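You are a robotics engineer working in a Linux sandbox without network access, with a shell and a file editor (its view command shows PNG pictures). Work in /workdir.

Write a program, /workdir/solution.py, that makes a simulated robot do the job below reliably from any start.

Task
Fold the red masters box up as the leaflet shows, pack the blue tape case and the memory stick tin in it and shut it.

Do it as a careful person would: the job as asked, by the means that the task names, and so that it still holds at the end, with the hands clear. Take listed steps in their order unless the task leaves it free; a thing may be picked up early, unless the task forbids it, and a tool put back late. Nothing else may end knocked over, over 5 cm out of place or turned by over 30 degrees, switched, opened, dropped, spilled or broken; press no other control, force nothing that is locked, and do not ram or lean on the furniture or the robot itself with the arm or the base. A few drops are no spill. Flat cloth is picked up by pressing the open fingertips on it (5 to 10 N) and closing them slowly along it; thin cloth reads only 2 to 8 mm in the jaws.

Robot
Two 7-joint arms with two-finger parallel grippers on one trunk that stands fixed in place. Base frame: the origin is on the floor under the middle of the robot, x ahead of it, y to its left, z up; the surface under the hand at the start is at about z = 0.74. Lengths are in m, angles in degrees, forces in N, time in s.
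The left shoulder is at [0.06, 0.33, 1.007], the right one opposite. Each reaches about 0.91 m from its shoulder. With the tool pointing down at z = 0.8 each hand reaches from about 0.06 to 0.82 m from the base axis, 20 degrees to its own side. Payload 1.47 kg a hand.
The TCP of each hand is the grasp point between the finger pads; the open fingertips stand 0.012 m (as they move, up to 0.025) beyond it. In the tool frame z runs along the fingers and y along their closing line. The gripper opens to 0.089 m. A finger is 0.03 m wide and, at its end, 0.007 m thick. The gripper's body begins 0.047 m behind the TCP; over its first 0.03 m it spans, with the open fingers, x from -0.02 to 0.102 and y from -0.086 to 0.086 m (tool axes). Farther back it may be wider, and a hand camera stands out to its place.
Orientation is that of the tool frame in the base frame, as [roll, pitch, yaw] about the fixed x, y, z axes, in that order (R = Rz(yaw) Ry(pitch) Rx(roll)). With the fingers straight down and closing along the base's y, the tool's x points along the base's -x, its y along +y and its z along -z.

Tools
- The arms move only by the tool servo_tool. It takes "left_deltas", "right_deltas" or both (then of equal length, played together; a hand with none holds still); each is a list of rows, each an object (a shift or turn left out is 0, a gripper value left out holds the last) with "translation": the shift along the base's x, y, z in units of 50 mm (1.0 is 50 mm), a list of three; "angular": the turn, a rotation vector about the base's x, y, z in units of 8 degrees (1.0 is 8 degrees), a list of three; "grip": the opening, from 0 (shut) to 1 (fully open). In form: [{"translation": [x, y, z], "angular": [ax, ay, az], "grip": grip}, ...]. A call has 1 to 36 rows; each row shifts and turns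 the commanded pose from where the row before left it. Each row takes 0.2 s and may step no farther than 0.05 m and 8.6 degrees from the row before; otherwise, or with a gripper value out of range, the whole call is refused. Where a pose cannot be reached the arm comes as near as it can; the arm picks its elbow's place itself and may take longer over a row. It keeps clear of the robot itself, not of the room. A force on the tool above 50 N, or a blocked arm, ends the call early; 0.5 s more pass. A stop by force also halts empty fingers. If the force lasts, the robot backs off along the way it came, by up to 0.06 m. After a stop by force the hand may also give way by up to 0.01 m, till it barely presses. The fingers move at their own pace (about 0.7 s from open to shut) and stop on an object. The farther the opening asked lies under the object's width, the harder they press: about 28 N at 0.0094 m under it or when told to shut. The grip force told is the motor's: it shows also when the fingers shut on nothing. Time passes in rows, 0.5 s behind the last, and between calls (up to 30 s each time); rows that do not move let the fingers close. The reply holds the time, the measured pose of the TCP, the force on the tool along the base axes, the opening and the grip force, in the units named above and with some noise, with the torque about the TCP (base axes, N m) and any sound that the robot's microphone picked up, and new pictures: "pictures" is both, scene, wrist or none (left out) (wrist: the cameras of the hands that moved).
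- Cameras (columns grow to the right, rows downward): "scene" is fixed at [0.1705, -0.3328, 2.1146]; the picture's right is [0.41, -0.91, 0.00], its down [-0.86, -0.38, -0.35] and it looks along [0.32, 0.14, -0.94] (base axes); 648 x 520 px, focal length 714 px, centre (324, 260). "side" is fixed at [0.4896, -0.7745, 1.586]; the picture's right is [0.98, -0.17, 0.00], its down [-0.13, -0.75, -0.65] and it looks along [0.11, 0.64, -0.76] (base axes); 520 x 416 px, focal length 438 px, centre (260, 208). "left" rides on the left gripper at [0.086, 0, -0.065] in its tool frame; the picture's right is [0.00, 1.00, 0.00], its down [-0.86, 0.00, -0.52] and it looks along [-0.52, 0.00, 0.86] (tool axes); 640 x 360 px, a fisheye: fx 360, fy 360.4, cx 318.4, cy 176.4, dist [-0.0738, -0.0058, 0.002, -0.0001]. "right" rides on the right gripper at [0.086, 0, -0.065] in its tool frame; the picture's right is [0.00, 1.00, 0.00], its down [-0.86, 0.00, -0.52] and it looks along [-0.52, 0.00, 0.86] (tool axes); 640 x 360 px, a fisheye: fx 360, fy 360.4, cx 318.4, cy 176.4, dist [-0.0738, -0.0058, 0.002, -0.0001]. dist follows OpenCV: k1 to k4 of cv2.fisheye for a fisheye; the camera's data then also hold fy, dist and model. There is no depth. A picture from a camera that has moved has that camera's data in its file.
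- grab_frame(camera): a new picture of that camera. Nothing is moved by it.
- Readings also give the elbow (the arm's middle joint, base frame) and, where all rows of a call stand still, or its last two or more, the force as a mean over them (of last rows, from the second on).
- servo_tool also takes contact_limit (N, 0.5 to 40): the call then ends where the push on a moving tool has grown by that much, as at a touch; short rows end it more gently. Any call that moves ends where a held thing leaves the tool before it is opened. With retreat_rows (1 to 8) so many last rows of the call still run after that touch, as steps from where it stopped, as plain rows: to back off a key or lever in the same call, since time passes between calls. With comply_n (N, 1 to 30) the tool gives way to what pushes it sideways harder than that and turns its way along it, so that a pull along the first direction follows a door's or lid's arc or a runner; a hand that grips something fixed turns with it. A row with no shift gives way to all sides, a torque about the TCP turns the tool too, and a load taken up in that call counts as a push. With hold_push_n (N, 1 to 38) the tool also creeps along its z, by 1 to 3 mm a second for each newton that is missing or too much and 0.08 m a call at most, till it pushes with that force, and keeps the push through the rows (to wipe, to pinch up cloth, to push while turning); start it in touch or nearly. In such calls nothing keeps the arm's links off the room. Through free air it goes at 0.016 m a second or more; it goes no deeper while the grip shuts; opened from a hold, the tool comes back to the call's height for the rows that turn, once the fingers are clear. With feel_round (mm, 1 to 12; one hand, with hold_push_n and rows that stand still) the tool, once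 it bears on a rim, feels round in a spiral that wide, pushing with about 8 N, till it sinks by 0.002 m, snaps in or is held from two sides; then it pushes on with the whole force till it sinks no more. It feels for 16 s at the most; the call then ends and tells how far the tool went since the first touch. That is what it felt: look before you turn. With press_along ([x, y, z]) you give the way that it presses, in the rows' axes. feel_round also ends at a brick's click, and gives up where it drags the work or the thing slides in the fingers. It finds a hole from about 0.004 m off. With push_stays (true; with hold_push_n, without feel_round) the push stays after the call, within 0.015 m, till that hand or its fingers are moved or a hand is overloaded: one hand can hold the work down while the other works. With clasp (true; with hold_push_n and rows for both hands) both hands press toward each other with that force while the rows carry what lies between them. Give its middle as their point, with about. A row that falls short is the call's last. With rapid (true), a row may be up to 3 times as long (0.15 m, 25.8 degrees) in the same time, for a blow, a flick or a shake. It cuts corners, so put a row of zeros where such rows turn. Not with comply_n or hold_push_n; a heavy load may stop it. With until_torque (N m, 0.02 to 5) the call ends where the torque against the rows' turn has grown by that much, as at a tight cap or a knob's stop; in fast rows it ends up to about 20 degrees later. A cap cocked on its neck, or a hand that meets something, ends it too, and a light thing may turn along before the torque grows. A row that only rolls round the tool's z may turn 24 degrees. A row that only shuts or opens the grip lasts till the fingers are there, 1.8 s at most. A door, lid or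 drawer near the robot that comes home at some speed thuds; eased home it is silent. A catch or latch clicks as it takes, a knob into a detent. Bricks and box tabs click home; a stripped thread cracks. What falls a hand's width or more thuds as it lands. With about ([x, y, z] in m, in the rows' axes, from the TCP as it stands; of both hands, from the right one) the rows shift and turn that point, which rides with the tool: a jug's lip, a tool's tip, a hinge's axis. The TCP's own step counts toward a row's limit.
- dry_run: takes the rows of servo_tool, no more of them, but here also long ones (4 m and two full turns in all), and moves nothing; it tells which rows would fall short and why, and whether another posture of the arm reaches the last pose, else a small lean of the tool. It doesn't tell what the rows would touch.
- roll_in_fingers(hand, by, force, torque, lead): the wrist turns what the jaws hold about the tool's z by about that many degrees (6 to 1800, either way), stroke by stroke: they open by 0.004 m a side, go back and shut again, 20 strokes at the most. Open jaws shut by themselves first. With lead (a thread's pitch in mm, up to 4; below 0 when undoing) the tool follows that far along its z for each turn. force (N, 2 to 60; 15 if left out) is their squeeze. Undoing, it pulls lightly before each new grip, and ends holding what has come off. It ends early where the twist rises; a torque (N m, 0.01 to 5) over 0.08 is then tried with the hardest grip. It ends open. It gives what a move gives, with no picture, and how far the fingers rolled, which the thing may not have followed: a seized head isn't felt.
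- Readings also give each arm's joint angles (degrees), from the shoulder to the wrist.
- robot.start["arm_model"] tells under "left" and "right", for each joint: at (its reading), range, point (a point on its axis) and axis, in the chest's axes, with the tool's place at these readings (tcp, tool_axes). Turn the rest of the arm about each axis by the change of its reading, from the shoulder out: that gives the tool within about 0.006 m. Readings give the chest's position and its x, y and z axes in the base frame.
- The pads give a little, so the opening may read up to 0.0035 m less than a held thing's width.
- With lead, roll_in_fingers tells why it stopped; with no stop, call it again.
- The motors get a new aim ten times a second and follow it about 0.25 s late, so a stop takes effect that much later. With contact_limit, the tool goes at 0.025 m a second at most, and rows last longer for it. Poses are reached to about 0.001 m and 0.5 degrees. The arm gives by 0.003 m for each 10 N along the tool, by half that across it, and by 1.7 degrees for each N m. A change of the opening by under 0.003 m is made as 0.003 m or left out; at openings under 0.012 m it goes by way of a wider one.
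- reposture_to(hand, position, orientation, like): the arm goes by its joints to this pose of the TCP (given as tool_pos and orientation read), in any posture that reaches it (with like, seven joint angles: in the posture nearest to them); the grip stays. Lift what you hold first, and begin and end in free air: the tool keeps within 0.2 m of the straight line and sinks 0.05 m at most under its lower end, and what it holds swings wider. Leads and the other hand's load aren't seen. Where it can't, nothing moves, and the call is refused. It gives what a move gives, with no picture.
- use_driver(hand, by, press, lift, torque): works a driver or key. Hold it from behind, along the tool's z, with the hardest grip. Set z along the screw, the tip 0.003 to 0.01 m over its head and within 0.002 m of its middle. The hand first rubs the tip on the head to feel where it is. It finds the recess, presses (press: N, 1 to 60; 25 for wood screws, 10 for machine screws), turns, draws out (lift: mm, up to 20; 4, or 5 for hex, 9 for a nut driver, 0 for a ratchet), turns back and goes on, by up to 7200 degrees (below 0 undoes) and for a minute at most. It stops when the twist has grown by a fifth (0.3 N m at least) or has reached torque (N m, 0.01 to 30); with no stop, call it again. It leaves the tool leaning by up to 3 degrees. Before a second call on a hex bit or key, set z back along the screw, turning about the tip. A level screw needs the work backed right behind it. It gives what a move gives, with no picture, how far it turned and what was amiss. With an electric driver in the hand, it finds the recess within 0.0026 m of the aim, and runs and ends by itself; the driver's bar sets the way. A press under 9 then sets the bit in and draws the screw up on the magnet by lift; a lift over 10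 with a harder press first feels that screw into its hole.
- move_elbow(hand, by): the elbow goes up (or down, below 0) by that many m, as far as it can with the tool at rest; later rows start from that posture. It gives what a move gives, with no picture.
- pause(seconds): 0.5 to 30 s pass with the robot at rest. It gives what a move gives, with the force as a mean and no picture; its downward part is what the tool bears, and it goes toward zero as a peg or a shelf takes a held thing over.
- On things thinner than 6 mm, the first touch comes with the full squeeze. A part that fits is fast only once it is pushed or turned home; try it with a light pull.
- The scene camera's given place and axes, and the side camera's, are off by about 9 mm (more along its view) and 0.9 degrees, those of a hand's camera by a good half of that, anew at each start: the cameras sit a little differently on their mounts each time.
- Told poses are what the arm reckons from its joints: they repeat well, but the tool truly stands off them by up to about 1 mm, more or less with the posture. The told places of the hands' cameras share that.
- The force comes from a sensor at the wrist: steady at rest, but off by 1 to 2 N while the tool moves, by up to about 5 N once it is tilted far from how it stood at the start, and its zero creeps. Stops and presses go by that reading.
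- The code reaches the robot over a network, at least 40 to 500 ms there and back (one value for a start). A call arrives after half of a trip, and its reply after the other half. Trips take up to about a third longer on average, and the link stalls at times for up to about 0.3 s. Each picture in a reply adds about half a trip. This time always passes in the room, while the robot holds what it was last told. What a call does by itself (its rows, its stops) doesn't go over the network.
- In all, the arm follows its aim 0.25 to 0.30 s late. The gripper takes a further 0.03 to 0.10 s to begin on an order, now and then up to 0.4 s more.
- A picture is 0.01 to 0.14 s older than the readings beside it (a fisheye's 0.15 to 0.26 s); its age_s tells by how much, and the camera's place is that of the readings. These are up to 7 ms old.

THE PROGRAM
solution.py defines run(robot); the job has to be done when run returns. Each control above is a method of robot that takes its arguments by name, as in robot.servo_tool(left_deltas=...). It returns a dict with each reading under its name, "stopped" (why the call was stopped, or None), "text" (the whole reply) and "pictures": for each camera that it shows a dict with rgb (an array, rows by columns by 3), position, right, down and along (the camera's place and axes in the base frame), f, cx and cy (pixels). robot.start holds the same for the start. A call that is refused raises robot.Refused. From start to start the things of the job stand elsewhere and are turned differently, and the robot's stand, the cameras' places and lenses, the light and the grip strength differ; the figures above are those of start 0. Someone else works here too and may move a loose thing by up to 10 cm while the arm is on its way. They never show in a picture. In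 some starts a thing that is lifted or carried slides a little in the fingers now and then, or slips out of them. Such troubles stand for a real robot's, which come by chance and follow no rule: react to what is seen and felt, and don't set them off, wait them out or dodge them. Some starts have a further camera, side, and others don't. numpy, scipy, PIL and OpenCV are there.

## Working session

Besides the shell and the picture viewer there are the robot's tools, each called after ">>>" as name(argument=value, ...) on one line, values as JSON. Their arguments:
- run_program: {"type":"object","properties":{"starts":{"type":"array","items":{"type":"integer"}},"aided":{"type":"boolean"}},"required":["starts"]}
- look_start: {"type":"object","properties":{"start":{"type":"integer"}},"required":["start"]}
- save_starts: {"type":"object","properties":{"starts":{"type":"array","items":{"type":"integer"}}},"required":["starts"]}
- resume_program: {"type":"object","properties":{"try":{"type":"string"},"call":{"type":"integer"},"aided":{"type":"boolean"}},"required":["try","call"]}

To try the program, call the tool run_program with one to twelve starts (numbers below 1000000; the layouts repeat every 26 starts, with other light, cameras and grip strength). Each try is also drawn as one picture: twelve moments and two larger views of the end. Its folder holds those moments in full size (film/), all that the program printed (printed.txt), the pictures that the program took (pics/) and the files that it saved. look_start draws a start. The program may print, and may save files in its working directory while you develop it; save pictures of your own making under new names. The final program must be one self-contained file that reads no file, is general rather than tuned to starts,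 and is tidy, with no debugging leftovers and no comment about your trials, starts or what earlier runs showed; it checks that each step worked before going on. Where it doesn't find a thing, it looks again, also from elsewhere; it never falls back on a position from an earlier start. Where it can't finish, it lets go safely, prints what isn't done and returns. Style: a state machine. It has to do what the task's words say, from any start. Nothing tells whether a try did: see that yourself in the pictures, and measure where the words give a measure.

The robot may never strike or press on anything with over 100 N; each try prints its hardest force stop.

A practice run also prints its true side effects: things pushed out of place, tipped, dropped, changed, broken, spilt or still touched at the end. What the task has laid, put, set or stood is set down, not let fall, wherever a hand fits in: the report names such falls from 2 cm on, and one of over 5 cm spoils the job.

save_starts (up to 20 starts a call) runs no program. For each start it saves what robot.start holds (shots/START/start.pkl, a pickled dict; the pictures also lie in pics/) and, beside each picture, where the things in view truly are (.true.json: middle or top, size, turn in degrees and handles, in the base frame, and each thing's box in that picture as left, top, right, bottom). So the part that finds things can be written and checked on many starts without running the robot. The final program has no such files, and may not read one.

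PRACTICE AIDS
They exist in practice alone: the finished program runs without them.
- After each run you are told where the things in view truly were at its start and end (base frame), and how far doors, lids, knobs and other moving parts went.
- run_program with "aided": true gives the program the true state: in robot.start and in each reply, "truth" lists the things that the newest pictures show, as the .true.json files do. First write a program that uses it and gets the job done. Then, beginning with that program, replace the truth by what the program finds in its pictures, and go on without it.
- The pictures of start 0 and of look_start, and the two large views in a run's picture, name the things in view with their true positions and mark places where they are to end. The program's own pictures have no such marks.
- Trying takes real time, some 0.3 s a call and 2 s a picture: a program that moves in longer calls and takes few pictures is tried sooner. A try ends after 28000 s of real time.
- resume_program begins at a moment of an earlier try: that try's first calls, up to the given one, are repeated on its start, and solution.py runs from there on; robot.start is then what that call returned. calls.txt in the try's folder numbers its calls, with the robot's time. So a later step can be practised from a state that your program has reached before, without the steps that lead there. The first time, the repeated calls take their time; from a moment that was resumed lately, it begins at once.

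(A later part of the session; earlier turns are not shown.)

>>> run_program(starts=[13,2], aided=true)

```text
start 13: the program ran to its end; ended at 216 s after 126 calls; force stops 0; side effects: none; picture: runs/074_start13/film.png
truly, at the start (base frame, m): red masters box middle [0.518, 0.163, 0.741], turned -70.0 degrees; blue tape case middle [0.427, 0.361, 0.748], turned -92.0 degrees; red masters box inside top [0.519, 0.164, 0.743], turned -70.0 degrees; memory stick tin middle [0.498, -0.091, 0.748], turned -7.0 degrees; red masters box left front ear middle [0.394, 0.235, 0.741], turned to 0.0 degrees (shut 90.0, open 0.0); red masters box right front ear middle [0.47, 0.028, 0.741], turned to 0.0 degrees (shut 90.0, open 0.0); red masters box left side middle [0.48, 0.267, 0.741], turned to 0.0 degrees (shut 90.0, open 0.0); red masters box front wall middle [0.433, 0.132, 0.741], turned to -0.0 degrees (shut 90.0, open 0.0); red masters box wall top middle [0.412, 0.124, 0.741], turned to 0.0 degrees (shut 90.0, open 0.0); red masters box inner wall middle [0.391, 0.117, 0.741], turned to 0.0 degrees (shut 90.0, open 0.0); red masters box left back ear middle [0.564, 0.298, 0.741], turned to 0.0 degrees (shut 90.0, open 0.0); red masters box right side middle [0.556, 0.059, 0.741], turned to 0.0 degrees (shut 90.0, open 0.0); red masters box back wall middle [0.603, 0.195, 0.741], turned to 0.0 degrees (shut 90.0, open 0.0); red masters box left lid wing middle [0.651, 0.32, 0.741], turned to 0.0 degrees (shut 90.0, open 0.0); red masters box right back ear middle [0.64, 0.091, 0.741], turned to 0.0 degrees (shut 90.0, open 0.0)
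truly, at the end (base frame, m): red masters box middle [0.518, 0.163, 0.741], turned -70.0 degrees; blue tape case middle [0.341, 0.335, 0.748], turned -91.0 degrees; red masters box inside top [0.519, 0.164, 0.743], turned -70.0 degrees; memory stick tin middle [0.498, -0.091, 0.748], turned -7.0 degrees; red masters box left front ear middle [0.394, 0.235, 0.741], turned to 0.0 degrees (shut 90.0, open 0.0); red masters box left side middle [0.48, 0.267, 0.741], turned to 0.0 degrees (shut 90.0, open 0.0); red masters box left back ear middle [0.564, 0.298, 0.741], turned to 0.0 degrees (shut 90.0, open 0.0); red masters box wall top middle [0.412, 0.124, 0.741], turned to 0.0 degrees (shut 90.0, open 0.0); red masters box front wall middle [0.433, 0.132, 0.741], turned to -0.0 degrees (shut 90.0, open 0.0); red masters box inner wall middle [0.391, 0.117, 0.741], turned to 0.0 degrees (shut 90.0, open 0.0); red masters box left lid wing middle [0.651, 0.32, 0.741], turned to 0.0 degrees (shut 90.0, open 0.0)
truly, parts that move: red masters box left front ear turns from 90 (shut) to 0 (open) degrees: 0 at the start, 0 to 0 on the way, 0 at the end; red masters box right front ear turns from 90 (shut) to 0 (open) degrees: 0 at the start, 0 to 0 on the way, 0 at the end; red masters box left side turns from 90 (shut) to 0 (open) degrees: 0 at the start, 0 to 0 on the way, 0 at the end; red masters box front wall turns from 90 (shut) to 0 (open) degrees: -0 at the start, -0 to -0 on the way, -0 at the end; red masters box wall top turns from 90 (shut) to 0 (open) degrees: 0 at the start, 0 to 0 on the way, 0 at the end; red masters box inner wall turns from 90 (shut) to 0 (open) degrees: 0 at the start, 0 to 0 on the way, 0 at the end; red masters box left back ear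 turns from 90 (shut) to 0 (open) degrees: 0 at the start, 0 to 0 on the way, 0 at the end; red masters box right side turns from 90 (shut) to 0 (open) degrees: 0 at the start, 0 to 0 on the way, 0 at the end
clear_tape_away: the tape case is not to be seen
clear_tape_away: the tape case is not to be seen
clear_tape_away: the tape case is not to be seen

start 2: the program ran to its end; ended at 805 s after 294 calls; force stops 0; side effects: none; picture: runs/074_start2/film.png
truly, at the start (base frame, m): red masters box middle [0.554, -0.094, 0.741], turned -73.0 degrees; blue tape case middle [0.511, 0.087, 0.748], turned 180.0 degrees; red masters box inside top [0.555, -0.094, 0.743], turned -73.0 degrees; memory stick tin middle [0.479, -0.353, 0.748], turned -87.0 degrees; red masters box left side middle [0.522, 0.012, 0.741], turned to 0.0 degrees (shut 90.0, open 0.0); red masters box left front ear middle [0.434, -0.014, 0.741], turned to 0.0 degrees (shut 90.0, open 0.0); red masters box left back ear middle [0.608, 0.037, 0.741], turned to 0.0 degrees (shut 90.0, open 0.0); red masters box front wall middle [0.466, -0.12, 0.741], turned to -0.0 degrees (shut 90.0, open 0.0); red masters box wall top middle [0.445, -0.126, 0.741], turned to 0.0 degrees (shut 90.0, open 0.0); red masters box inner wall middle [0.424, -0.133, 0.741], turned to 0.0 degrees (shut 90.0, open 0.0); red masters box right front ear middle [0.497, -0.226, 0.741], turned to 0.0 degrees (shut 90.0, open 0.0); red masters box back wall middle [0.641, -0.068, 0.741], turned to 0.0 degrees (shut 90.0, open 0.0); red masters box left lid wing middle [0.696, 0.054, 0.741], turned to 0.0 degrees (shut 90.0, open 0.0); red masters box right side middle [0.585, -0.2, 0.741],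 turned to 0.0 degrees (shut 90.0, open 0.0); red masters box lid middle [0.722, -0.044, 0.741], turned to 0.0 degrees (shut 90.0, open 0.0); red masters box right back ear middle [0.671, -0.174, 0.741], turned to 0.0 degrees (shut 90.0, open 0.0)
truly, at the end (base frame, m): red masters box middle [0.513, -0.028, 0.742], turned -1.0 degrees; blue tape case middle [0.522, 0.441, 0.748], turned 180.0 degrees; red masters box inside top [0.513, -0.026, 0.743], turned -1.0 degrees; memory stick tin middle [0.479, -0.353, 0.748], turned -87.0 degrees; red masters box lid flap middle [0.518, 0.23, 0.741], turned to 0.0 degrees (shut 90.0, open 0.0); red masters box left lid wing middle [0.415, 0.153, 0.742], turned to 0.0 degrees (shut 90.0, open 0.0); red masters box left front ear middle [0.442, -0.098, 0.763], turned to 82.4 degrees (shut 90.0, open 0.0); red masters box wall top middle [0.511, -0.123, 0.775], turned to 34.3 degrees (shut 90.0, open 0.0); red masters box lid middle [0.516, 0.149, 0.742], turned to -0.0 degrees (shut 90.0, open 0.0); red masters box inner wall middle [0.512, -0.106, 0.788], turned to 63.1 degrees (shut 90.0, open 0.0)
truly, parts that move: red masters box left side turns from 90 (shut) to 0 (open) degrees: 0 at the start, 0 to 144.8 on the way, 84.2 at the end; red masters box left front ear turns from 90 (shut) to 0 (open) degrees: 0 at the start, -25 to 135.5 on the way, 82.4 at the end; red masters box left back ear turns from 90 (shut) to 0 (open) degrees: 0 at the start, -25 to 145.6 on the way, 80.9 at the end; red masters box front wall turns from 90 (shut) to 0 (open) degrees: -0 at the start, -0 to 93.7 on the way, 52.4 at the end; red masters box wall top turns from 90 (shut) to 0 (open) degrees: 0 at the start, 0 to 65 on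 the way, 34.3 at the end; red masters box inner wall turns from 90 (shut) to 0 (open) degrees: 0 at the start, 0 to 114.4 on the way, 63.1 at the end; red masters box right front ear turns from 90 (shut) to 0 (open) degrees: 0 at the start, -27.9 to 145.7 on the way, 83.6 at the end; red masters box back wall turns from 90 (shut) to 0 (open) degrees: 0 at the start, -0.2 to 0.1 on the way, 0 at the end
fold_front: the right arm cannot reach
fold_front: the right arm cannot reach
fold_front: the right arm cannot reach
```

```bash
cd /workdir; ./S 074; sed -n '/^\[fold_front\]/,$p' runs/074_start13/log.txt | cut -c1-170
```

```text
== 074_start2
[fold_right_ears2] call 169 t=445
>> fold_front: the right arm cannot reach
>> fold_front: the right arm cannot reach
[fold_front2] call 279 t=757
>> fold_front: the right arm cannot reach
[fold_front3] call 293 t=805
END LS=84 RS=86 LF=82 RF=84 LB=81 RB=85 FW=52 WT=34 IW=63 BW=0 LID=-0 LW=0 RW=0 FL=0
calls 294 t 805.2
== 074_start13
>> clear_tape_away: the tape case is not to be seen
>> clear_tape_away: the tape case is not to be seen
[clear_tape_away2] call 93 t=166
>> clear_tape_away: the tape case is not to be seen
[clear_tape_away3] call 125 t=216
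END LS=0 RS=0 LF=0 RF=0 LB=0 RB=0 FW=-0 WT=0 IW=0 BW=0 LID=0 LW=0 RW=0 FL=0
calls 126 t 216.2
```

```bash
cd /workdir; cut -c1-150 runs/074_start13/log.txt | head -12; grep -E "^(2[3-9]|3[0-9]) " runs/074_start13/trace.txt | sed 's/ J\[.*//; s/F\[[^]]*\]//g; s/  */ /g; s/servo //' | cut -c1-110; sed -n '/^\[fold_right_ears\]/,/fold_front2/p' runs/074_start2/log.txt | cut -c1-210; ls runs/074_start13/pics | head -24 | tr '\n' ' '
```

```text
[survey] call 0 t=0
  fit find_box 5 err [-17.3  20.8] 1.6 177 0.53 | 
  fit survey 22 err [ 0.5 -1.7] 0.3 662 0.42 | 
  fit survey 22 err [0.4 0.4] 0.4 1455 0.92 | 
[clear_tape_away] call 22 t=60
  item tape case 25 427,364,-91 true [427. 361.   8.] -92 tilt 0
>> clear_tape_away: the tape case is not to be seen
[clear_tape_away1] call 61 t=117
>> clear_tape_away: the tape case is not to be seen
[clear_tape_away2] call 93 t=166
>> clear_tape_away: the tape case is not to be seen
[clear_tape_away3] call 125 t=216
24 63 L find_item/view_from L[393.4 384.8 161.7] w88.6 R[ 298.8 -449.2 244.8] w0.0
26 65 L put_aside/pick L[427.2 364.7 68.9] w85.7 R[ 298.8 -449.2 244.8] w0.0
28 68 L find_item/view_from L[427.6 378.7 162.4] w88.6 R[ 298.8 -449.1 244.8] w0.0
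30 69 L park/rise L[427.6 378.7 162.3] w88.6 R[ 298.8 -449.1 244.8] w0.0
31 72 L let_go/park L[300.1 449.9 244.1] w0.0 R[ 298.8 -449.1 244.7] w0.0
33 74 L find_item/view_from L[312.6 358.2 162.1] w88.6 R[ 298.7 -449.3 244.8] w0.0
35 76 L park/rise L[312.7 358.3 162.2] w88.6 R[ 298.7 -449.3 244.8] w0.0
36 78 L find_item/park L[300.1 450.3 244.3] w0.0 R[ 298.8 -449.1 244.8] w0.0
37 81 R find_item/view_from L[300.1 450.4 244.3] w0.0 R[481.8 -96.1 161.5] w88.9
[fold_right_ears] call 127 t=326
  fit measure 129 err [-2.6 -1.9] 0.9 95/92/95/92 RS~86 | 
  fit hold_bo 135 err [-1.   0.8] 0.4 73 | 
[fold_right_ears1] call 147 t=385
  fit measure 155 err [-2.2 -2.6] 0.8 86/94/95/94 RS~87 | RF=81 RB=81
  fit hold_bo 161 err [-0.8 -0.8] 0.6 71 | 
[fold_right_ears2] call 169 t=445
  fit measure 177 err [-2.2 -2. ] 0.8 86/95/95/95 RS~87 | RB=85
[fold_left_ears] call 177 t=463
  fit measure 183 err [ 0.1 -0.9] 0.8 94/92/94/93 LS~82 | 
  fit hold_bo 189 err [-1.  -2.5] 0.9 72 | 
[fold_left_ears1] call 201 t=541
  fit measure 209 err [ 0.3 -1.5] 1.0 87/91/89/91 LS~83 | LF=75 LB=81
[fold_front] call 209 t=558
  fit measure 215 err [-2.3 -3. ] 1.1 94/93/85/75/75 FW~0 WT~0 IW~0 | 
  fit measure 222 err [-2.5 -0.3] 0.7 92/91/80/74/70 FW~0 WT~0 IW~0 | 
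  fit hold_bo 227 err [-0.2 -0.2] 0.5 93 | 
  after raise_front 238 LS=79 RS=83 FW=44 WT=1 IW=1
  fit fold_fr 240 err [1.3 0.4] 0.3 38/38/63 FW~44 WT~1 IW~1 | 
  after crease_wall_top 257 LS=84 RS=86 LF=83 RF=84 FW=53 WT=34 IW=63
   ! 258 right hand out of reach, approached as far as the arm can: row 4 (row 4: joint 3, 7 at its end (1 is at the shoulder); short by 0.007 m and 6.0 degrees)
>> fold_front: the right arm cannot reach
[fold_front1] call 265 t=709
  fit measure 267 err [-1.   0.5] 1.2 87/86/83/94/86 FW~52 WT~56 IW~15 | 
  fit hold_bo 272 err [ 1.1 -0.7] 1.1 88 | 
   ! 273 right hand out of reach, approached as far as the arm can: row 33 (row 33: joint 3, 7 at its end (1 is at the shoulder); short by 0.003 m and 6.0 degrees)
>> fold_front: the right arm cannot reach
[fold_front2] call 279 t=757
000_left.json 000_left.png 000_right.json 000_right.png 000_scene.json 000_scene.png 000_side.json 000_side.png 007_scene.json 007_scene.png 009_right.json 009_right.png 013_right.json 013_right.png 019_left.json 019_left.png 023_left.json 023_left.png 025_left.json 025_left.png 030_scene.json 030_scene.png 032_left.json 032_left.png 
```

```bash
cd /workdir; grep -E "^(24[0-9]|25[0-8]) " runs/074_start2/trace.txt | sed 's/L\[.* R\[/R[/; s/  */ /g; s/servo //; s/J\[\[[^]]*\],//; s/fold_front\///' | cut -c1-130; ls runs/074_start13/pics | grep png | sed -n 10,16p; python3 - <<'E'
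import cv2,numpy as np
p='/workdir/runs/074_start13/pics/'
cv2.imwrite('/workdir/v/m.png',np.hstack([cv2.imread(p+'032_left.png'),cv2.imread(p+'038_left.png') if cv2.imread(p+'038_left.png') is not None else cv2.imread(p+'025_left.png')]))
E
```

```text
241 662 R crease_wal R[ 514.6 -192.4 96.1] F[-0.3 -0.5 0. ] w0.0  [-126, -15, 142, 125, 13, 44, -173]]
242 664 R crease_wal R[ 515.1 -192.2 59.2] F[0.1 0.2 0.1] w0.0  [-131, -19, 147, 126, 16, 38, -175]]
243 667 R crease_wal R[ 513.3 -105.5 101. ] F[-0.5 -1.1 0.1] w0.0  [-122, -19, 146, 117, 14, 46, -164]]
244 668 R crease_wal R[513.4 -98.6 101.3] F[-0.4 -2.1 -0.2] w0.0  [-123, -19, 149, 117, 13, 47, -162]]
245 669 R crease_wal R[513.7 -87.8 98.8] F[-0.5 -3.3 1.8] w0.0  [-123, -20, 149, 115, 14, 47, -162]]
246 671 R crease_wal R[514.1 -79.1 93.9] F[-2.3 -2.7 4.7] w0.0  [-122, -22, 149, 115, 15, 46, -162]]
247 672 R crease_wal R[514.1 -71.3 85.9] F[-1.2 -1.4 4.9] w0.0  [-122, -23, 150, 114, 16, 45, -162]]
248 674 R crease_wal R[514.1 -68. 78.7] F[-0.8 0.2 7.4] w0.0  [-122, -24, 150, 114, 17, 44, -162]]
249 675 R crease_wal R[514.1 -67.5 72.5] F[-1.1 1.8 7.5] w0.0  [-122, -25, 150, 114, 17, 43, -162]]
250 676 R crease_wal R[514.2 -70.8 68.7] F[-2.2 2.9 8.9] w0.0  [-122, -25, 150, 115, 18, 43, -163]]
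251 677 R crease_wal R[514.5 -80.2 68.8] F[-1.4 4.6 9.5] w0.0  [-123, -24, 150, 116, 18, 42, -164]]
252 680 R crease_wall_/press R[514.3 -77.9 55.6] F[-0.4 8.2 23.5] w0.0  [-122, -26, 150, 117, 19, 40, -165]]
253 684 pause - crease_wall_/wait R[509.5 -78.2 31.2] F[ 0.9 10.8 11.2] w0.0  [-123, -28, 152, 117, 21, 37, -166]]
254 685 R crease_wall_/rise R[506.6 -77.4 48.4] F[ 0.7 12.9 -3.2] w0.0  [-122, -26, 150, 118, 20, 39, -166]]
255 686 R crease_wall_/rise R[516. -90.1 78.9] F[-0.1 -0.6 0.9] w0.0  [-120, -23, 147, 117, 17, 43, -164]]
256 688 R crease_wal R[ 512.9 -132.3 93.6] F[-0.5 0.2 0.4] w0.0  [-121, -18, 143, 121, 15, 44, -167]]
258 690 R roll_inner R[ 512.6 -142.2 95.7] F[-0.3 0.2 0.4] w30.0  [-156, -12, 175, 126, 19, 39, -175]]
025_left.png
030_scene.png
032_left.png
034_left.png
037_left.png
041_scene.png
043_left.png[ WARN:0@0.018] global loadsave.cpp:275 findDecoder imread_('/workdir/runs/074_start13/pics/038_left.png'): can't open/read file: check file path/integrity
```

View /workdir/v/m.png

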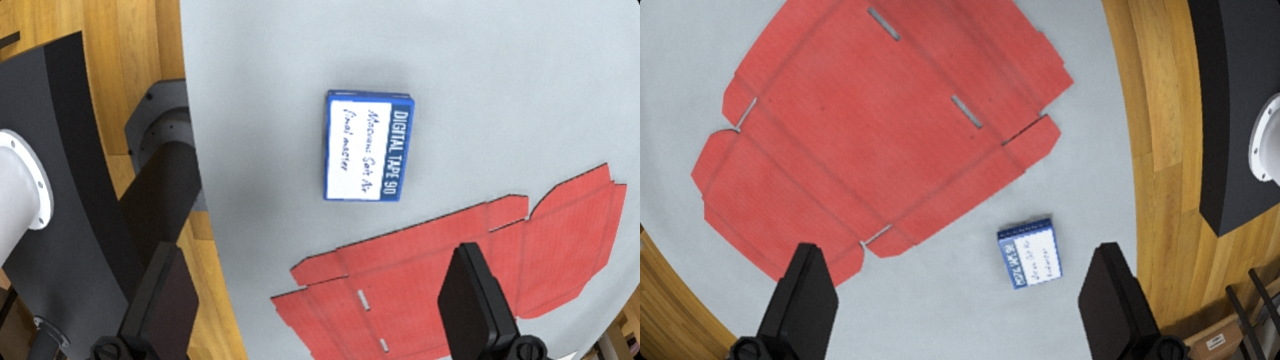

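```bash
cd /workdir
python3 - <<'E'
import cv2,numpy as np
p='/workdir/runs/074_start13/pics/'
cv2.imwrite('/workdir/v/m.png',np.hstack([cv2.imread(p+'037_left.png'),cv2.imread(p+'043_left.png')]))
E
```

```text
(no output)
```

View /workdir/v/m.png

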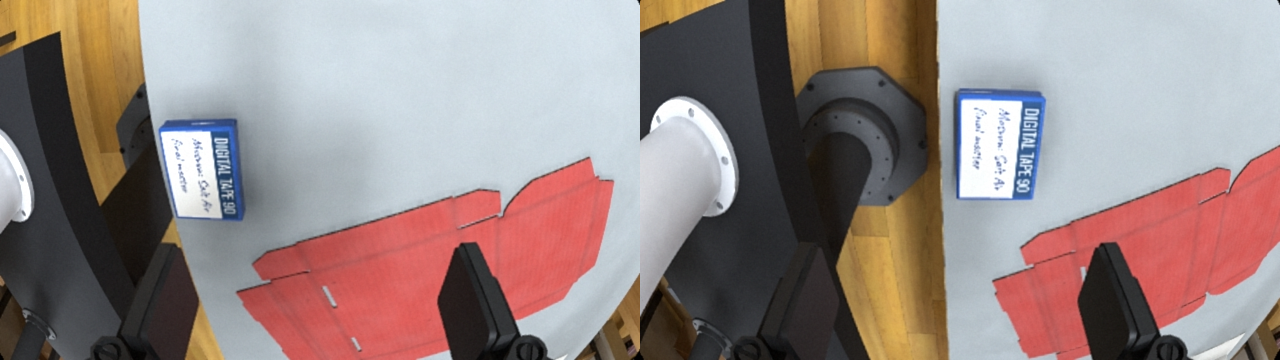

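```bash
cd /workdir; wc -l src/*.py; cat src/1_base.py src/2_*.py
```

```text
   75 src/1_base.py
  249 src/2_hand.py
   76 src/3_box.py
  219 src/4_vision.py
  261 src/5_folding.py
  380 src/6_job.py
 1260 total
"""Fold the masters box, pack the tape case and the tin in it, and shut it.

Lengths are in mm, angles in degrees and forces in N; z = 0 is the table top.
The box frame has its origin in the middle of the box's floor, x toward the lid
and y toward its left side.
"""
import re
from collections import namedtuple

import cv2
import numpy as np
from scipy.optimize import least_squares
from scipy.spatial.transform import Rotation

TABLE_HEIGHT = 740.0
FULL_OPENING = 88.9


class StepFailed(Exception):
    """A step did not have its effect; it may be tried again."""


def sin(angle):
    return np.sin(np.radians(angle))


def cos(angle):
    return np.cos(np.radians(angle))


def wrap(angle, middle=0.0):
    return (angle - middle + 180) % 360 - 180 + middle


def either_way(angle, wanted):
    """This direction or the opposite one, whichever is nearer to the wanted one."""
    return angle + 180 * round((wanted - angle) / 180)


def turn_z(angle):
    return Rotation.from_euler('z', angle, degrees=True)


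def to_mm(position):
    return np.array(position) * 1000 - [0, 0, TABLE_HEIGHT]


def to_metres(point):
    return list((point + [0, 0, TABLE_HEIGHT]) / 1000)


class Frame:
    """A place and a heading on the table."""

    def __init__(self, x=0.0, y=0.0, yaw=0.0):
        self.x, self.y, self.yaw = x, y, yaw
        self.origin = np.array([x, y, 0.0])
        self.turn = turn_z(yaw)
        self.matrix = self.turn.as_matrix()

    def to_world(self, points):
        return np.asarray(points, float) @ self.matrix.T + self.origin

    def to_local(self, points):
        return (np.asarray(points, float) - self.origin) @ self.matrix

    def distance(self, other):
        return np.hypot(self.x - other.x, self.y - other.y)

    def near(self, other, distance, angle):
        return self.distance(other) < distance and abs(wrap(self.yaw - other.yaw)) < angle


WORLD = Frame()


# ---------------------------------------------------------------- hands

def tip(x, y, z, azimuth, lean=(0, 0), width=0):
    """A hand pose: the middle of the fingertips, the way that the camera stands out,
    the lean of the hand's upper end toward x and y, and the opening."""
    return np.array([x, y, z, azimuth, *lean, width], float)


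def lean_turn(lean):
    return Rotation.from_rotvec(np.radians([-lean[1], lean[0], 0]))


def corner(point, offset, azimuth, lean=(0, 0), width=0):
    """The pose that brings the spot at a level offset from the fingertips' middle to a point."""
    middle = np.array(point, float) - lean_turn(lean).apply([*offset, 0])
    return tip(*middle, azimuth, lean, width)


def changed(pose, z=None, width=None):
    pose = pose.copy()
    if z is not None:
        pose[2] = z
    if width is not None:
        pose[6] = width
    return pose


def finger_reach(width):
    """How far the fingertips stand beyond the TCP at this opening."""
    return np.sqrt(55 ** 2 - (width / 2 - 9) ** 2) - 30


def widened(pose, width):
    """An upright pose with another opening and the same TCP."""
    return changed(pose, pose[2] + finger_reach(pose[6]) - finger_reach(width), width)


class Hand:
    """One arm. Paths are lists of tip poses in a frame."""

    FINGERS_DOWN = Rotation.from_euler('x', 180, degrees=True)
    STILL = {'translation': [0, 0, 0]}

    def __init__(self, robot, name):
        self.robot, self.name = robot, name
        self.side = 1 if name == 'left' else -1
        self.shoulder = np.array([60.0, 330.0 * self.side])
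        self.mid_azimuth = -35 * self.side
        self.parking = tip(300, 450 * self.side, 220, 90 * self.side)
        self.reading = robot.start
        self.clicks = 0
        self.holding = False
        self.load = None
        self.width = self.opening()
        self.aim = self.tool()

    def tool(self):
        return (to_mm(self.reading[self.name + '_tool_pos']),
                Rotation.from_euler('xyz', self.reading[self.name + '_orientation'], degrees=True))

    def opening(self):
        return self.reading[self.name + '_opening'] * 1000

    def force(self, frame):
        force = self.reading.get(self.name + '_mean force', self.reading[self.name + '_wrist_force'])
        return np.array(force) @ frame.matrix

    def measured(self, frame):
        return self._pose_of(frame, *self.tool(), self.opening())

    def aimed(self, frame):
        return self._pose_of(frame, *self.aim, self.width)

    def nearest_in_reach(self, frame, x, y):
        offset = frame.to_world([x, y, 0])[:2] - self.shoulder
        return frame.to_local([*(self.shoulder + offset * min(1, 660 / np.linalg.norm(offset))), 0])[:2]

    def _pose_of(self, frame, tcp, turn, width):
        middle = frame.to_local(tcp + turn.apply([0, 0, finger_reach(width)]))
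        local = frame.turn.inv() * turn
        up = local.apply([0, 0, -1])
        lean = up[:2] * np.degrees(np.arccos(min(1, up[2]))) / max(1e-9, np.hypot(*up[:2]))
        out = (lean_turn(lean).inv() * local).apply([1, 0, 0])
        azimuth = wrap(np.degrees(np.arctan2(out[1], out[0])), self.mid_azimuth - frame.yaw)
        return tip(*middle, azimuth, lean, width)

    def _tool_at(self, frame, pose):
        turn = frame.turn * lean_turn(pose[4:6]) * turn_z(pose[3]) * self.FINGERS_DOWN
        return frame.to_world(pose[:3]) - turn.apply([0, 0, finger_reach(pose[6])]), turn

    def _servo(self, rows, **options):
        self.reading = self.robot.servo_tool(**{self.name + '_deltas': rows}, **options)
        self.clicks += sum(line.count('click') for line in self.reading['text'].split('\n') if 'heard' in line)
        return self.reading['stopped']

    def move(self, frame, path, step=45, still=0, **options):
        """Follow the path in rows of at most step mm. Tells whether a touch ended it."""
        poses, last = [], self.aimed(frame)
        for pose in np.atleast_2d(path).copy():
            pose[3] = wrap(pose[3], self.mid_azimuth - frame.yaw)
            change = pose - last
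            travel = np.linalg.norm(change[:3]) + 0.45 * np.linalg.norm(change[4:6])
            count = int(np.ceil(max(travel / step, np.linalg.norm(change[3:6]) / 8, 1) - 1e-6))
            poses += [last + change * (i + 1) / count for i in range(count)]
            last = pose
        return self._follow([(*self._tool_at(frame, p), p[6]) for p in poses + [last] * still], **options)

    def _follow(self, targets, **options):
        while targets:
            rows, taken = [], []
            while targets and len(rows) < 36:
                tcp, turn, width = targets.pop(0)
                shift = (tcp - self.aim[0]) / 50
                twist = np.degrees((turn * self.aim[1].inv()).as_rotvec()) / 8
                count = int(max(np.linalg.norm(shift), np.linalg.norm(twist) / 1.05)) + 1
                if rows and len(rows) + count > 36:
                    targets.insert(0, (tcp, turn, width))
                    break
                row = {'translation': list(shift / count), 'angular': list(twist / count)}
                if abs(width - self.width) > 1e-6:
                    row['grip'] = float(np.clip(width / FULL_OPENING, 0, 1))
                rows += [row] * count
                taken += [(tcp, turn, width)] * count
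                self.aim, self.width = (tcp, turn), width
            stopped = self._servo(rows, **options)
            if not stopped and 'out of reach' not in self.reading['text']:
                continue
            self.aim = self.tool()
            if stopped and 'as was asked' in stopped:
                return True
            self.width = self.opening()
            if not stopped or 'held thing left' not in stopped:
                raise StepFailed(f'the {self.name} arm {stopped or "cannot reach"}')
            self.check_load()
            row = int(re.search(r'row (\d+)', stopped).group(1))
            targets = taken[min(row, len(taken)) - 1:] + targets
        return False

    def fly(self, frame, path, **options):
        """Move through free air, and count from where the hand then truly stands."""
        self.move(frame, path, still=2, **options)
        self.aim = self.tool()

    def travel(self, frame, pose, height=110):
        """Go up to this height at least, across, and down to a pose in free air."""
        if self.holding:
            self.rise()
        here = self.aimed(frame)
        self.fly(frame, [changed(here, max(here[2], height)), changed(pose, max(pose[2], height)), pose])

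    def lower(self, frame, pose):
        """Come down from above to a pose between things, gently on the last part."""
        above = changed(pose, max(55, pose[2] + 15))
        self.travel(frame, above, min(110, max(above[2], self.aimed(frame)[2])))
        if self.move(frame, pose, still=2, contact_limit=7):
            raise StepFailed(f'the {self.name} hand met something on its way down')

    def grip(self, width):
        self._follow([(*self.aim, width)] * 3)

    def take(self, width, thickness):
        """Close to this width on a thing of this thickness."""
        self.grip(width)
        self.load = thickness
        self.check_load()

    def check_load(self):
        if self.load and abs(self.opening() - self.load) > 3.5:
            self.release()
            raise StepFailed(f'the {self.name} hand does not hold its load')

    def release(self):
        width, self.load = max(36, self.opening() + 14), None
        self.grip(min(width, FULL_OPENING))

    def set_down(self):
        """Lower the load, if there is one, till it stands on something, and let go of it."""
        if self.load:
            self.move(WORLD, changed(self.aimed(WORLD), 0), contact_limit=5)
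            self.release()

    def park(self, height=110):
        if np.linalg.norm(self.aimed(WORLD)[:3] - self.parking[:3]) > 10:
            try:
                self.rise(height)
                self.travel(WORLD, self.parking)
            except StepFailed:
                self.reposture(self.parking)

    def wait(self, seconds):
        self.reading = self.robot.pause(seconds=seconds)

    def press(self, force, give=0.23):
        """Bear down on what lies just under the fingertips, and keep that push up. The arm gives
        outward under it (mm for each N), which a shift toward the shoulder makes up for."""
        inward = self.shoulder - self.aim[0][:2]
        shift = {'translation': [*(inward / np.linalg.norm(inward) * give * force / 50 / 6), 0]}
        self.holding = True
        stopped = self._servo([self.STILL] * 3 + [shift] * 6 + [self.STILL] * 3,
                              hold_push_n=force, push_stays=True, press_along=[0, 0, -1])
        self.aim = self.tool()
        if stopped:
            raise StepFailed(f'the {self.name} arm {stopped}')

    def rise(self, z=110):
        """Go straight up to this height, if the hand is under it."""
        pose = self.aimed(WORLD)
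        for _ in range(2 if self.holding else 1):
            self.fly(WORLD, changed(pose, z=max(z, pose[2])))
        self.holding = False

    def slide_with(self, frame, stations):
        """Take what the hand pinches, which stands at frame, through these frames."""
        pose, targets = self.aimed(frame), []
        for goal in stations:
            change = np.array([goal.x - frame.x, goal.y - frame.y, goal.yaw - frame.yaw])
            count = int(max(np.hypot(*change[:2]) / 15, abs(change[2]) / 4)) + 1
            for i in range(count):
                between = Frame(*([frame.x, frame.y, frame.yaw] + change * (i + 1) / count))
                targets.append((*self._tool_at(between, pose), self.width))
            frame = goal
        self._follow(targets)

    def reposture(self, pose):
        """Go to a pose by the joints, with the elbow up and the wrist in the middle of its range."""
        tcp, turn = self._tool_at(WORLD, pose)
        like = self._joints_for(np.array(to_metres(tcp)), turn, [35, 10, 0, 110, 0, 60, self.side * pose[3] + 35])
        self.reading = self.robot.reposture_to(hand=self.name, position=to_metres(tcp), like=like,
                                               orientation=list(turn.as_euler('xyz', degrees=True)))
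        self.aim = self.tool()

    def _joints_for(self, position, turn, seed):
        start = self.robot.start
        model = start['arm_model'][self.name]
        chest, axes = np.array(start['chest position']), np.array(start['chest axes'])
        points, directions = np.array(model['point']) @ axes + chest, np.array(model['axis']) @ axes
        directions /= np.linalg.norm(directions, axis=1)[:, None]

        def error(joints):
            tcp = np.array(model['tcp']) @ axes + chest
            tool = Rotation.from_matrix((np.array(model['tool_axes']) @ axes).T)
            for i in reversed(range(7)):
                joint = Rotation.from_rotvec(directions[i] * np.radians(joints[i] - model['at'][i]))
                tcp, tool = joint.apply(tcp - points[i]) + points[i], joint * tool
            return np.r_[tcp - position, 0.3 * (tool * turn.inv()).as_rotvec(), 1e-4 * (joints - seed)]

        return list(least_squares(error, np.array(seed, float)).x)
```

```bash
cd /workdir; cat src/3_*.py src/4_*.py
```

```text
# ---------------------------------------------------------------- the box

CARD = 3.0
FRONT_HINGE, BACK_HINGE, SIDE_HINGE, EAR_HINGE = -71.5, 71.5, 91.5, 68.0
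WALL, WALL_TOP, INNER_WALL = 38.1, 6.8, 35.0
LID_HINGE, FLAP_HINGE, WING_HINGE = 109.6, 242.5, 87.0
WING, FLAP = 29.5, 31.0
RIM = WALL + CARD


def mirrored(half):
    return half + [(x, -y) for x, y in reversed(half)]


def blank_panels():
    """name: (parent, a point on its hinge, the way that it stands out when flat, its outline when flat)"""
    panels = {
        'floor': (None, (BACK_HINGE, 0), (-1, 0), mirrored([(-71.5, 91.5), (71.5, 91.5)])),
        'front': ('floor', (FRONT_HINGE, 0), (-1, 0), mirrored([(-109.6, 91.5), (-71.5, 91.5)])),
        'wall top': ('front', (-109.6, 0), (-1, 0), mirrored([(-116.4, 88.5), (-109.6, 88.5)])),
        'inner': ('wall top', (-116.4, 0), (-1, 0),
                  mirrored([(-152, 32), (-155.3, 36), (-155.3, 64), (-152, 68), (-152, 86), (-116.4, 88.5)])),
        'back': ('floor', (BACK_HINGE, 0), (1, 0), mirrored([(71.5, 91.5), (109.6, 91.5)])),
        'lid': ('back', (LID_HINGE, 0), (1, 0), mirrored([(109.6, 87), (242.5, 87)])),
        'flap': ('lid', (FLAP_HINGE, 0), (1, 0), mirrored([(242.5, 82.5), (273.3, 70.5)])),
    }
    ears = {-1: [(-68, 95), (-117, 95), (-117, 117.5), (-96.5, 127.5), (-68, 127.5)],
            1: [(68, 95), (114.5, 95), (114.5, 117), (95, 127.5), (68, 127.5)]}
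    wing = [(116.5, 87), (117.5, 93), (128, 104.5), (139, 112), (151, 116.7), (226, 116.7), (236.5, 87)]
    for s in (1, -1):
        panels['side', s] = ('floor', (0, s * SIDE_HINGE), (0, s),
                             [(-68, s * 91.5), (-68, s * 129.5), (68, s * 129.5), (68, s * 91.5)])
        panels['wing', s] = ('lid', (0, s * WING_HINGE), (0, s), [(x, s * y) for x, y in wing])
        for end in (1, -1):
            panels['ear', s, end] = (('side', s), (end * EAR_HINGE, 0), (end, 0), [(x, s * y) for x, y in ears[end]])
    return panels


class BoxShape:
    """The card's panels, and points along their borders, for any fold angles."""

    def __init__(self):
        self.panels = blank_panels()
        self.rows, points, normals = {}, [], []
        for name, (_, _, _, outline) in self.panels.items():
            outline, first = np.array(outline, float), len(points)
            sense = np.sign(cv2.contourArea(outline.astype(np.float32), oriented=True))
            for a, b in zip(outline, np.roll(outline, -1, axis=0)):
                length = np.linalg.norm(b - a)
                count = int(length / 4) + 1
                points += [a + (b - a) * (i + 0.5) / count for i in range(count)]
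                normals += [np.array([b[1] - a[1], a[0] - b[0]]) * sense / length] * count
            self.rows[name] = slice(first, len(points))
        self.flat = np.c_[points, np.full(len(points), CARD / 2)]
        self.flat_normals = np.c_[normals, np.zeros(len(points))]

    def folded(self, angles):
        """The border points in the middle of the card, their outward normals and the panels' normals."""
        placed = {None: (np.eye(3), np.zeros(3))}
        points, outward, faces = (np.empty_like(self.flat) for _ in range(3))
        for name, (parent, hinge, out, _) in self.panels.items():
            matrix, shift = placed[parent]
            if angles.get(name):
                fold = lean_turn(-np.array(out) * angles[name]).as_matrix()
                pivot = np.array([*hinge, CARD / 2])
                matrix, shift = matrix @ fold, shift + matrix @ (pivot - fold @ pivot)
            placed[name], rows = (matrix, shift), self.rows[name]
            points[rows] = self.flat[rows] @ matrix.T + shift
            outward[rows] = self.flat_normals[rows] @ matrix.T
            faces[rows] = matrix[:, 2]
        return points, outward, faces


BOX = BoxShape()


# ---------------------------------------------------------------- seeing

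class View:
    """A picture and its camera. mount is the camera's error: a shift and a turn in its own axes."""

    def __init__(self, picture, mount):
        self.rgb = np.asarray(picture['rgb'], np.float32)
        self.lens, self.mount = picture, mount
        self.on_hand = picture.get('model') == 'fisheye'
        self.position = to_mm(picture['position'])
        self.axes = np.array([picture['right'], picture['down'], picture['along']])
        red, green, blue = cv2.split(self.rgb)
        self.redness = np.minimum(red - green, red - 2 * green + blue)
        self.red = cv2.GaussianBlur(self.redness, (0, 0), 0.8) > 0.2 * (red + green) + 4

    def project(self, points, mount=None):
        mount = self.mount if mount is None else mount
        turn = Rotation.from_rotvec(np.radians(mount[3:])).as_matrix()
        seen = ((points - self.position) @ self.axes.T - mount[:3]) @ turn
        lens = self.lens
        if self.on_hand:
            radius = np.maximum(np.hypot(seen[..., 0], seen[..., 1]), 1e-9)
            angle = np.minimum(np.arctan2(radius, seen[..., 2]), 1.5)
            scale = angle * np.polyval([*lens['dist'][::-1], 1], angle ** 2) / radius
        else:
            scale = 1 / np.maximum(seen[..., 2], 1)
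        return seen[..., :2] * scale[..., None] * [lens['f'], lens.get('fy', lens['f'])] + [lens['cx'], lens['cy']]

    def inside(self, pixels, margin=3):
        return np.all((pixels >= margin) & (pixels < np.array(self.rgb.shape[1::-1]) - 1 - margin), axis=-1)

    def from_above(self, frame, half_x, half_y, z, scale):
        """The plane at height z round a frame, with x along the columns and y along the rows, and its points."""
        x, y = np.meshgrid(np.arange(-half_x, half_x + scale / 2, scale), np.arange(-half_y, half_y + scale / 2, scale))
        points = frame.to_world(np.dstack([x, y, np.full_like(x, z)]))
        return sample(self.rgb, self.project(points)), points


def sample(image, pixels):
    pixels = pixels.astype(np.float32)
    return cv2.remap(image, pixels[..., 0], pixels[..., 1], cv2.INTER_LINEAR)


def box_mask(view, pixels):
    mask = np.zeros(view.red.shape, np.uint8)
    for rows in BOX.rows.values():
        cv2.fillPoly(mask, [np.round(pixels[rows] * 8).astype(np.int32)], 1, shift=3)
    return mask


def match_outline(view, frame, angles, reach):
    """Pair points of the box's expected outline with the red edge found within reach mm of them.
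    Gives the points' numbers, their offsets to the seen face, the edges' pixels, the normals in
    mm per pixel, and how many points were looked for."""
    points, outward, faces = BOX.folded(angles)
    eye = frame.to_local(view.position)
    facing = np.sum((eye - points) * faces, axis=1) / np.linalg.norm(eye - points, axis=1)
    offsets = faces * np.sign(facing)[:, None] * CARD / 2
    points = points + offsets
    pixels = view.project(frame.to_world(points))
    along = view.project(frame.to_world(points + np.cross(faces, outward))) - pixels
    normals = along[:, ::-1] * [1, -1] / np.maximum(np.linalg.norm(along, axis=1), 1e-6)[:, None]
    normals *= np.sign(np.sum((view.project(frame.to_world(points + outward)) - pixels) * normals, axis=1))[:, None]
    mm_per_pixel = np.linalg.norm(eye - points, axis=1) / view.lens['f']
    mask = cv2.dilate(box_mask(view, pixels), np.ones((2, 2), np.uint8)).astype(np.float32)
    beyond = pixels[:, None] + normals[:, None] * np.array([3, 5, 8])[:, None]
    free = (sample(mask, beyond).max(axis=1) < 0.1) & view.inside(pixels, 8) & (np.abs(facing) > 0.2)
    rows = np.flatnonzero(free)
    if len(rows) == 0:
        return rows, offsets[rows], pixels[rows], normals[rows], 0
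    span = int(reach / np.median(mm_per_pixel[rows])) + 5
    steps = np.arange(-span, span + 1)
    lines = pixels[rows, None] + normals[rows, None] * steps[:, None]
    redness, colour = sample(view.redness, lines), sample(view.rgb, lines)
    inner, outer = redness[:, :-6], redness[:, 6:]
    card = inner > 0.2 * (colour[:, :-6, 0] + colour[:, :-6, 1]) + 4
    ground = (outer < 0.25 * inner) & (colour[:, 6:].max(axis=2) > 45) & view.inside(lines[:, 6:])
    half = (inner + outer) / 2
    crossing = card & ground & (redness[:, 3:-3] >= half) & (redness[:, 4:-2] < half)
    nearest = np.argmin(np.where(crossing, np.abs(steps[3:-3]), 1e3), axis=1)
    hit = np.flatnonzero(crossing.any(axis=1))
    at = nearest[hit]
    high, low = redness[hit, at + 3], redness[hit, at + 4]
    distance = steps[at + 3] + (high - half[hit, at]) / (high - low)
    found = rows[hit]
    return (found, offsets[found], pixels[found] + normals[found] * distance[:, None],
            normals[found] * mm_per_pixel[found, None], len(rows))


def fit_box(views, frame, angles, loose=(), calibrate=False, reaches=(14, 7, 4, 3)):
    """Fit the box's place, the fold angles named in loose and, with calibrate, the cameras'
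    mounts to the red outline. Gives the frame, the angles, and the points that fit: number and share."""
    mounts = list({id(view.mount): view.mount for view in views}.values()) if calibrate else []
    start = np.array([frame.x, frame.y, frame.yaw, *[angles[name] for name in loose], *np.zeros(6 * len(mounts))], float)
    spread = np.array([100, 100, 30, *[10] * len(loose), *[4, 4, 4, 0.5, 0.5, 0.5] * len(mounts)])

    def unpack(values):
        own = {id(mount): values[3 + len(loose) + 6 * i:][:6] for i, mount in enumerate(mounts)}
        return Frame(*values[:3]), {**angles, **dict(zip(loose, values[3:]))}, own

    def gaps(values):
        place, folds, own = unpack(values)
        points = BOX.folded(folds)[0]
        return np.concatenate([
            np.sum((view.project(place.to_world(points[rows] + offsets), own.get(id(view.mount))) - pixels) * normals, axis=1)
            for view, (rows, offsets, pixels, normals, _) in zip(views, matches)])

    values = start.copy()
    for reach in reaches:
        place, folds, _ = unpack(values)
        matches = [match_outline(view, place, folds, reach) for view in views]
        for _ in range(4):
            gap = gaps(values)
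            slopes = np.array([gaps(values + 0.01 * unit) - gap for unit in np.eye(len(values))]).T / 0.01
            weights = 1 / (1 + (gap / (reach / 4)) ** 2) ** 2 / 2
            values += np.linalg.solve(slopes.T @ (slopes * weights[:, None]) + np.diag(1.0 / spread ** 2),
                                      (start - values) / spread ** 2 - slopes.T @ (weights * gap))
        for mount in mounts:
            mount[:] = unpack(values)[2][id(mount)]
    fitting = int(np.sum(np.abs(gaps(values)) < 2))
    return (*unpack(values)[:2], fitting, fitting / max(1, sum(match[4] for match in matches)))


def search_box(view, angles):
    """A rough place for the box from its red patch in a view of the whole table, or None."""
    area = Frame(600, 0)
    points = view.from_above(area, 400, 560, CARD, 8)[1]
    red = sample(view.red.astype(np.float32), view.project(points)) > 0.5
    count, labels, stats, _ = cv2.connectedComponentsWithStats(
        cv2.morphologyEx(red.astype(np.uint8), cv2.MORPH_CLOSE, np.ones((2, 2), np.uint8)))
    if count < 2:
        return None
    middle = points[labels == 1 + np.argmax(stats[1:, cv2.CC_STAT_AREA])].mean(axis=0)
    shape = BOX.folded(angles)[0]
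    seen = cv2.blur(view.red.astype(np.float32), (3, 3)) - 0.5
    best, best_score = None, 0
    for yaw in range(-180, 180, 5):
        origin = middle - turn_z(yaw).apply((shape.min(axis=0) + shape.max(axis=0)) / 2)
        pixels = view.project(Frame(*origin[:2], yaw).to_world(shape))
        mask = box_mask(view, pixels)
        left, top, width, height = cv2.boundingRect(mask)
        if width == 0:
            continue
        around = np.pad(seen, 25)[top:top + height + 50, left:left + width + 50]
        scores = cv2.matchTemplate(around, mask[top:top + height, left:left + width].astype(np.float32), cv2.TM_CCORR)
        _, score, _, shift = cv2.minMaxLoc(scores)
        if score > best_score:
            base = view.project(origin)
            slopes = np.array([view.project(origin + unit) - base for unit in np.eye(3)[:2]]).T
            best, best_score = Frame(*(origin[:2] + np.linalg.solve(slopes, np.array(shift) - 25)), yaw), score
    return best


SHARP = 0.15


class Item:
    """A flat thing to pack. Its frame has x along its length."""

    def __init__(self, name, size, blue):
        self.name, self.blue = name, blue
        self.length, self.width, self.height = size
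        self.frame = None

    def corners(self):
        return self.frame.to_world([(a * self.length / 2, b * self.width / 2, 0) for a in (1, -1) for b in (1, -1)])


def disc(diameter):
    return cv2.getStructuringElement(cv2.MORPH_ELLIPSE, (diameter, diameter))


def search_item(view, item, area, half_x, half_y, expected=None):
    """The places in the area where the item may lie, best first: lone, sharp-edged patches of its size."""
    scale = 2
    image, points = view.from_above(area, half_x, half_y, item.height, scale)
    contrast = cv2.morphologyEx(np.log(cv2.GaussianBlur(image, (0, 0), 0.7) + 20), cv2.MORPH_GRADIENT, disc(3))
    card = cv2.dilate(sample(view.red.astype(np.uint8), view.project(points)), disc(3))
    edges = cv2.morphologyEx((contrast.max(axis=2) > 0.09).astype(np.uint8), cv2.MORPH_CLOSE, disc(5))
    _, labels, stats, _ = cv2.connectedComponentsWithStats(1 - edges, connectivity=4)
    filled = edges | (stats[labels, cv2.CC_STAT_AREA] < item.length * item.width * 1.2 / scale ** 2)
    patches = cv2.morphologyEx(filled & (1 - card), cv2.MORPH_OPEN, disc(17))
    places = [fit_item(view, item, expected)] if expected else []
    for contour in cv2.findContours(patches, cv2.RETR_LIST, cv2.CHAIN_APPROX_SIMPLE)[0]:
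        (column, row), sizes, _ = cv2.minAreaRect(contour)
        if np.abs(np.sort(sizes) * scale - [item.width + 10, item.length + 10]).sum() < 50:
            places.append(fit_item(view, item, Frame(*points[int(row), int(column), :2])))
    least = SHARP if view.on_hand else SHARP / 3
    return [frame for frame, sharpness in sorted(places, key=lambda place: -place[1]) if sharpness > least]


def fit_item(view, item, frame):
    """The place near frame where a top of the item's size shows best, and how sharp its edges are there.
    That is 0 if the colours are wrong; only a hand's camera is near enough to tell blue through glare."""
    half = 75
    for scale, turns in ((1, np.arange(-90, 90, 4)), (0.5, np.arange(-3, 3.1, 0.5))):
        results = []
        for yaw in frame.yaw + turns:
            image = view.from_above(Frame(frame.x, frame.y, yaw), half, half, item.height, scale)[0]
            image = np.log(cv2.GaussianBlur(image, (0, 0), 1.2) + 20)
            shift, strengths = [], []
            for axis, size, other in ((1, item.length, item.width), (0, item.width, item.length)):
                middle, band = int(half / scale), int((other / 2 - 8) / scale)
                slope = np.take(np.gradient(image, axis=axis), range(middle - band, middle + band), axis=1 - axis)
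                edges = np.sqrt(np.linalg.norm(slope.mean(axis=1 - axis), axis=1) / scale)
                edges = cv2.dilate(edges[:, None], np.ones((3, 1)))[:, 0]
                shifts, apart = np.arange(-20, 21), int(size / 2 / scale)
                pairs = edges[middle + shifts - apart] * edges[middle + shifts + apart]
                strengths.append(pairs.max())
                shift.append(shifts[np.argmax(pairs)] * scale)
            results.append((np.prod(strengths), min(strengths),
                            *Frame(frame.x, frame.y, yaw).to_world([*shift, 0])[:2], yaw))
        _, sharpness, *place = max(results)
        frame = Frame(*place)
    red, green, blue = cv2.split(view.from_above(frame, item.length / 2, item.width / 2, item.height, 1)[0] + 10)
    is_blue = np.mean(blue / red > 1.5 * np.percentile(blue / red, 25)) > 0.035
    labelled = np.median(green) > 0.9 * np.median(view.rgb[..., 1]) and np.mean(red > 1.6 * green) < 0.05
    return frame, sharpness * (labelled and (is_blue == item.blue or not (view.on_hand or is_blue)))
```

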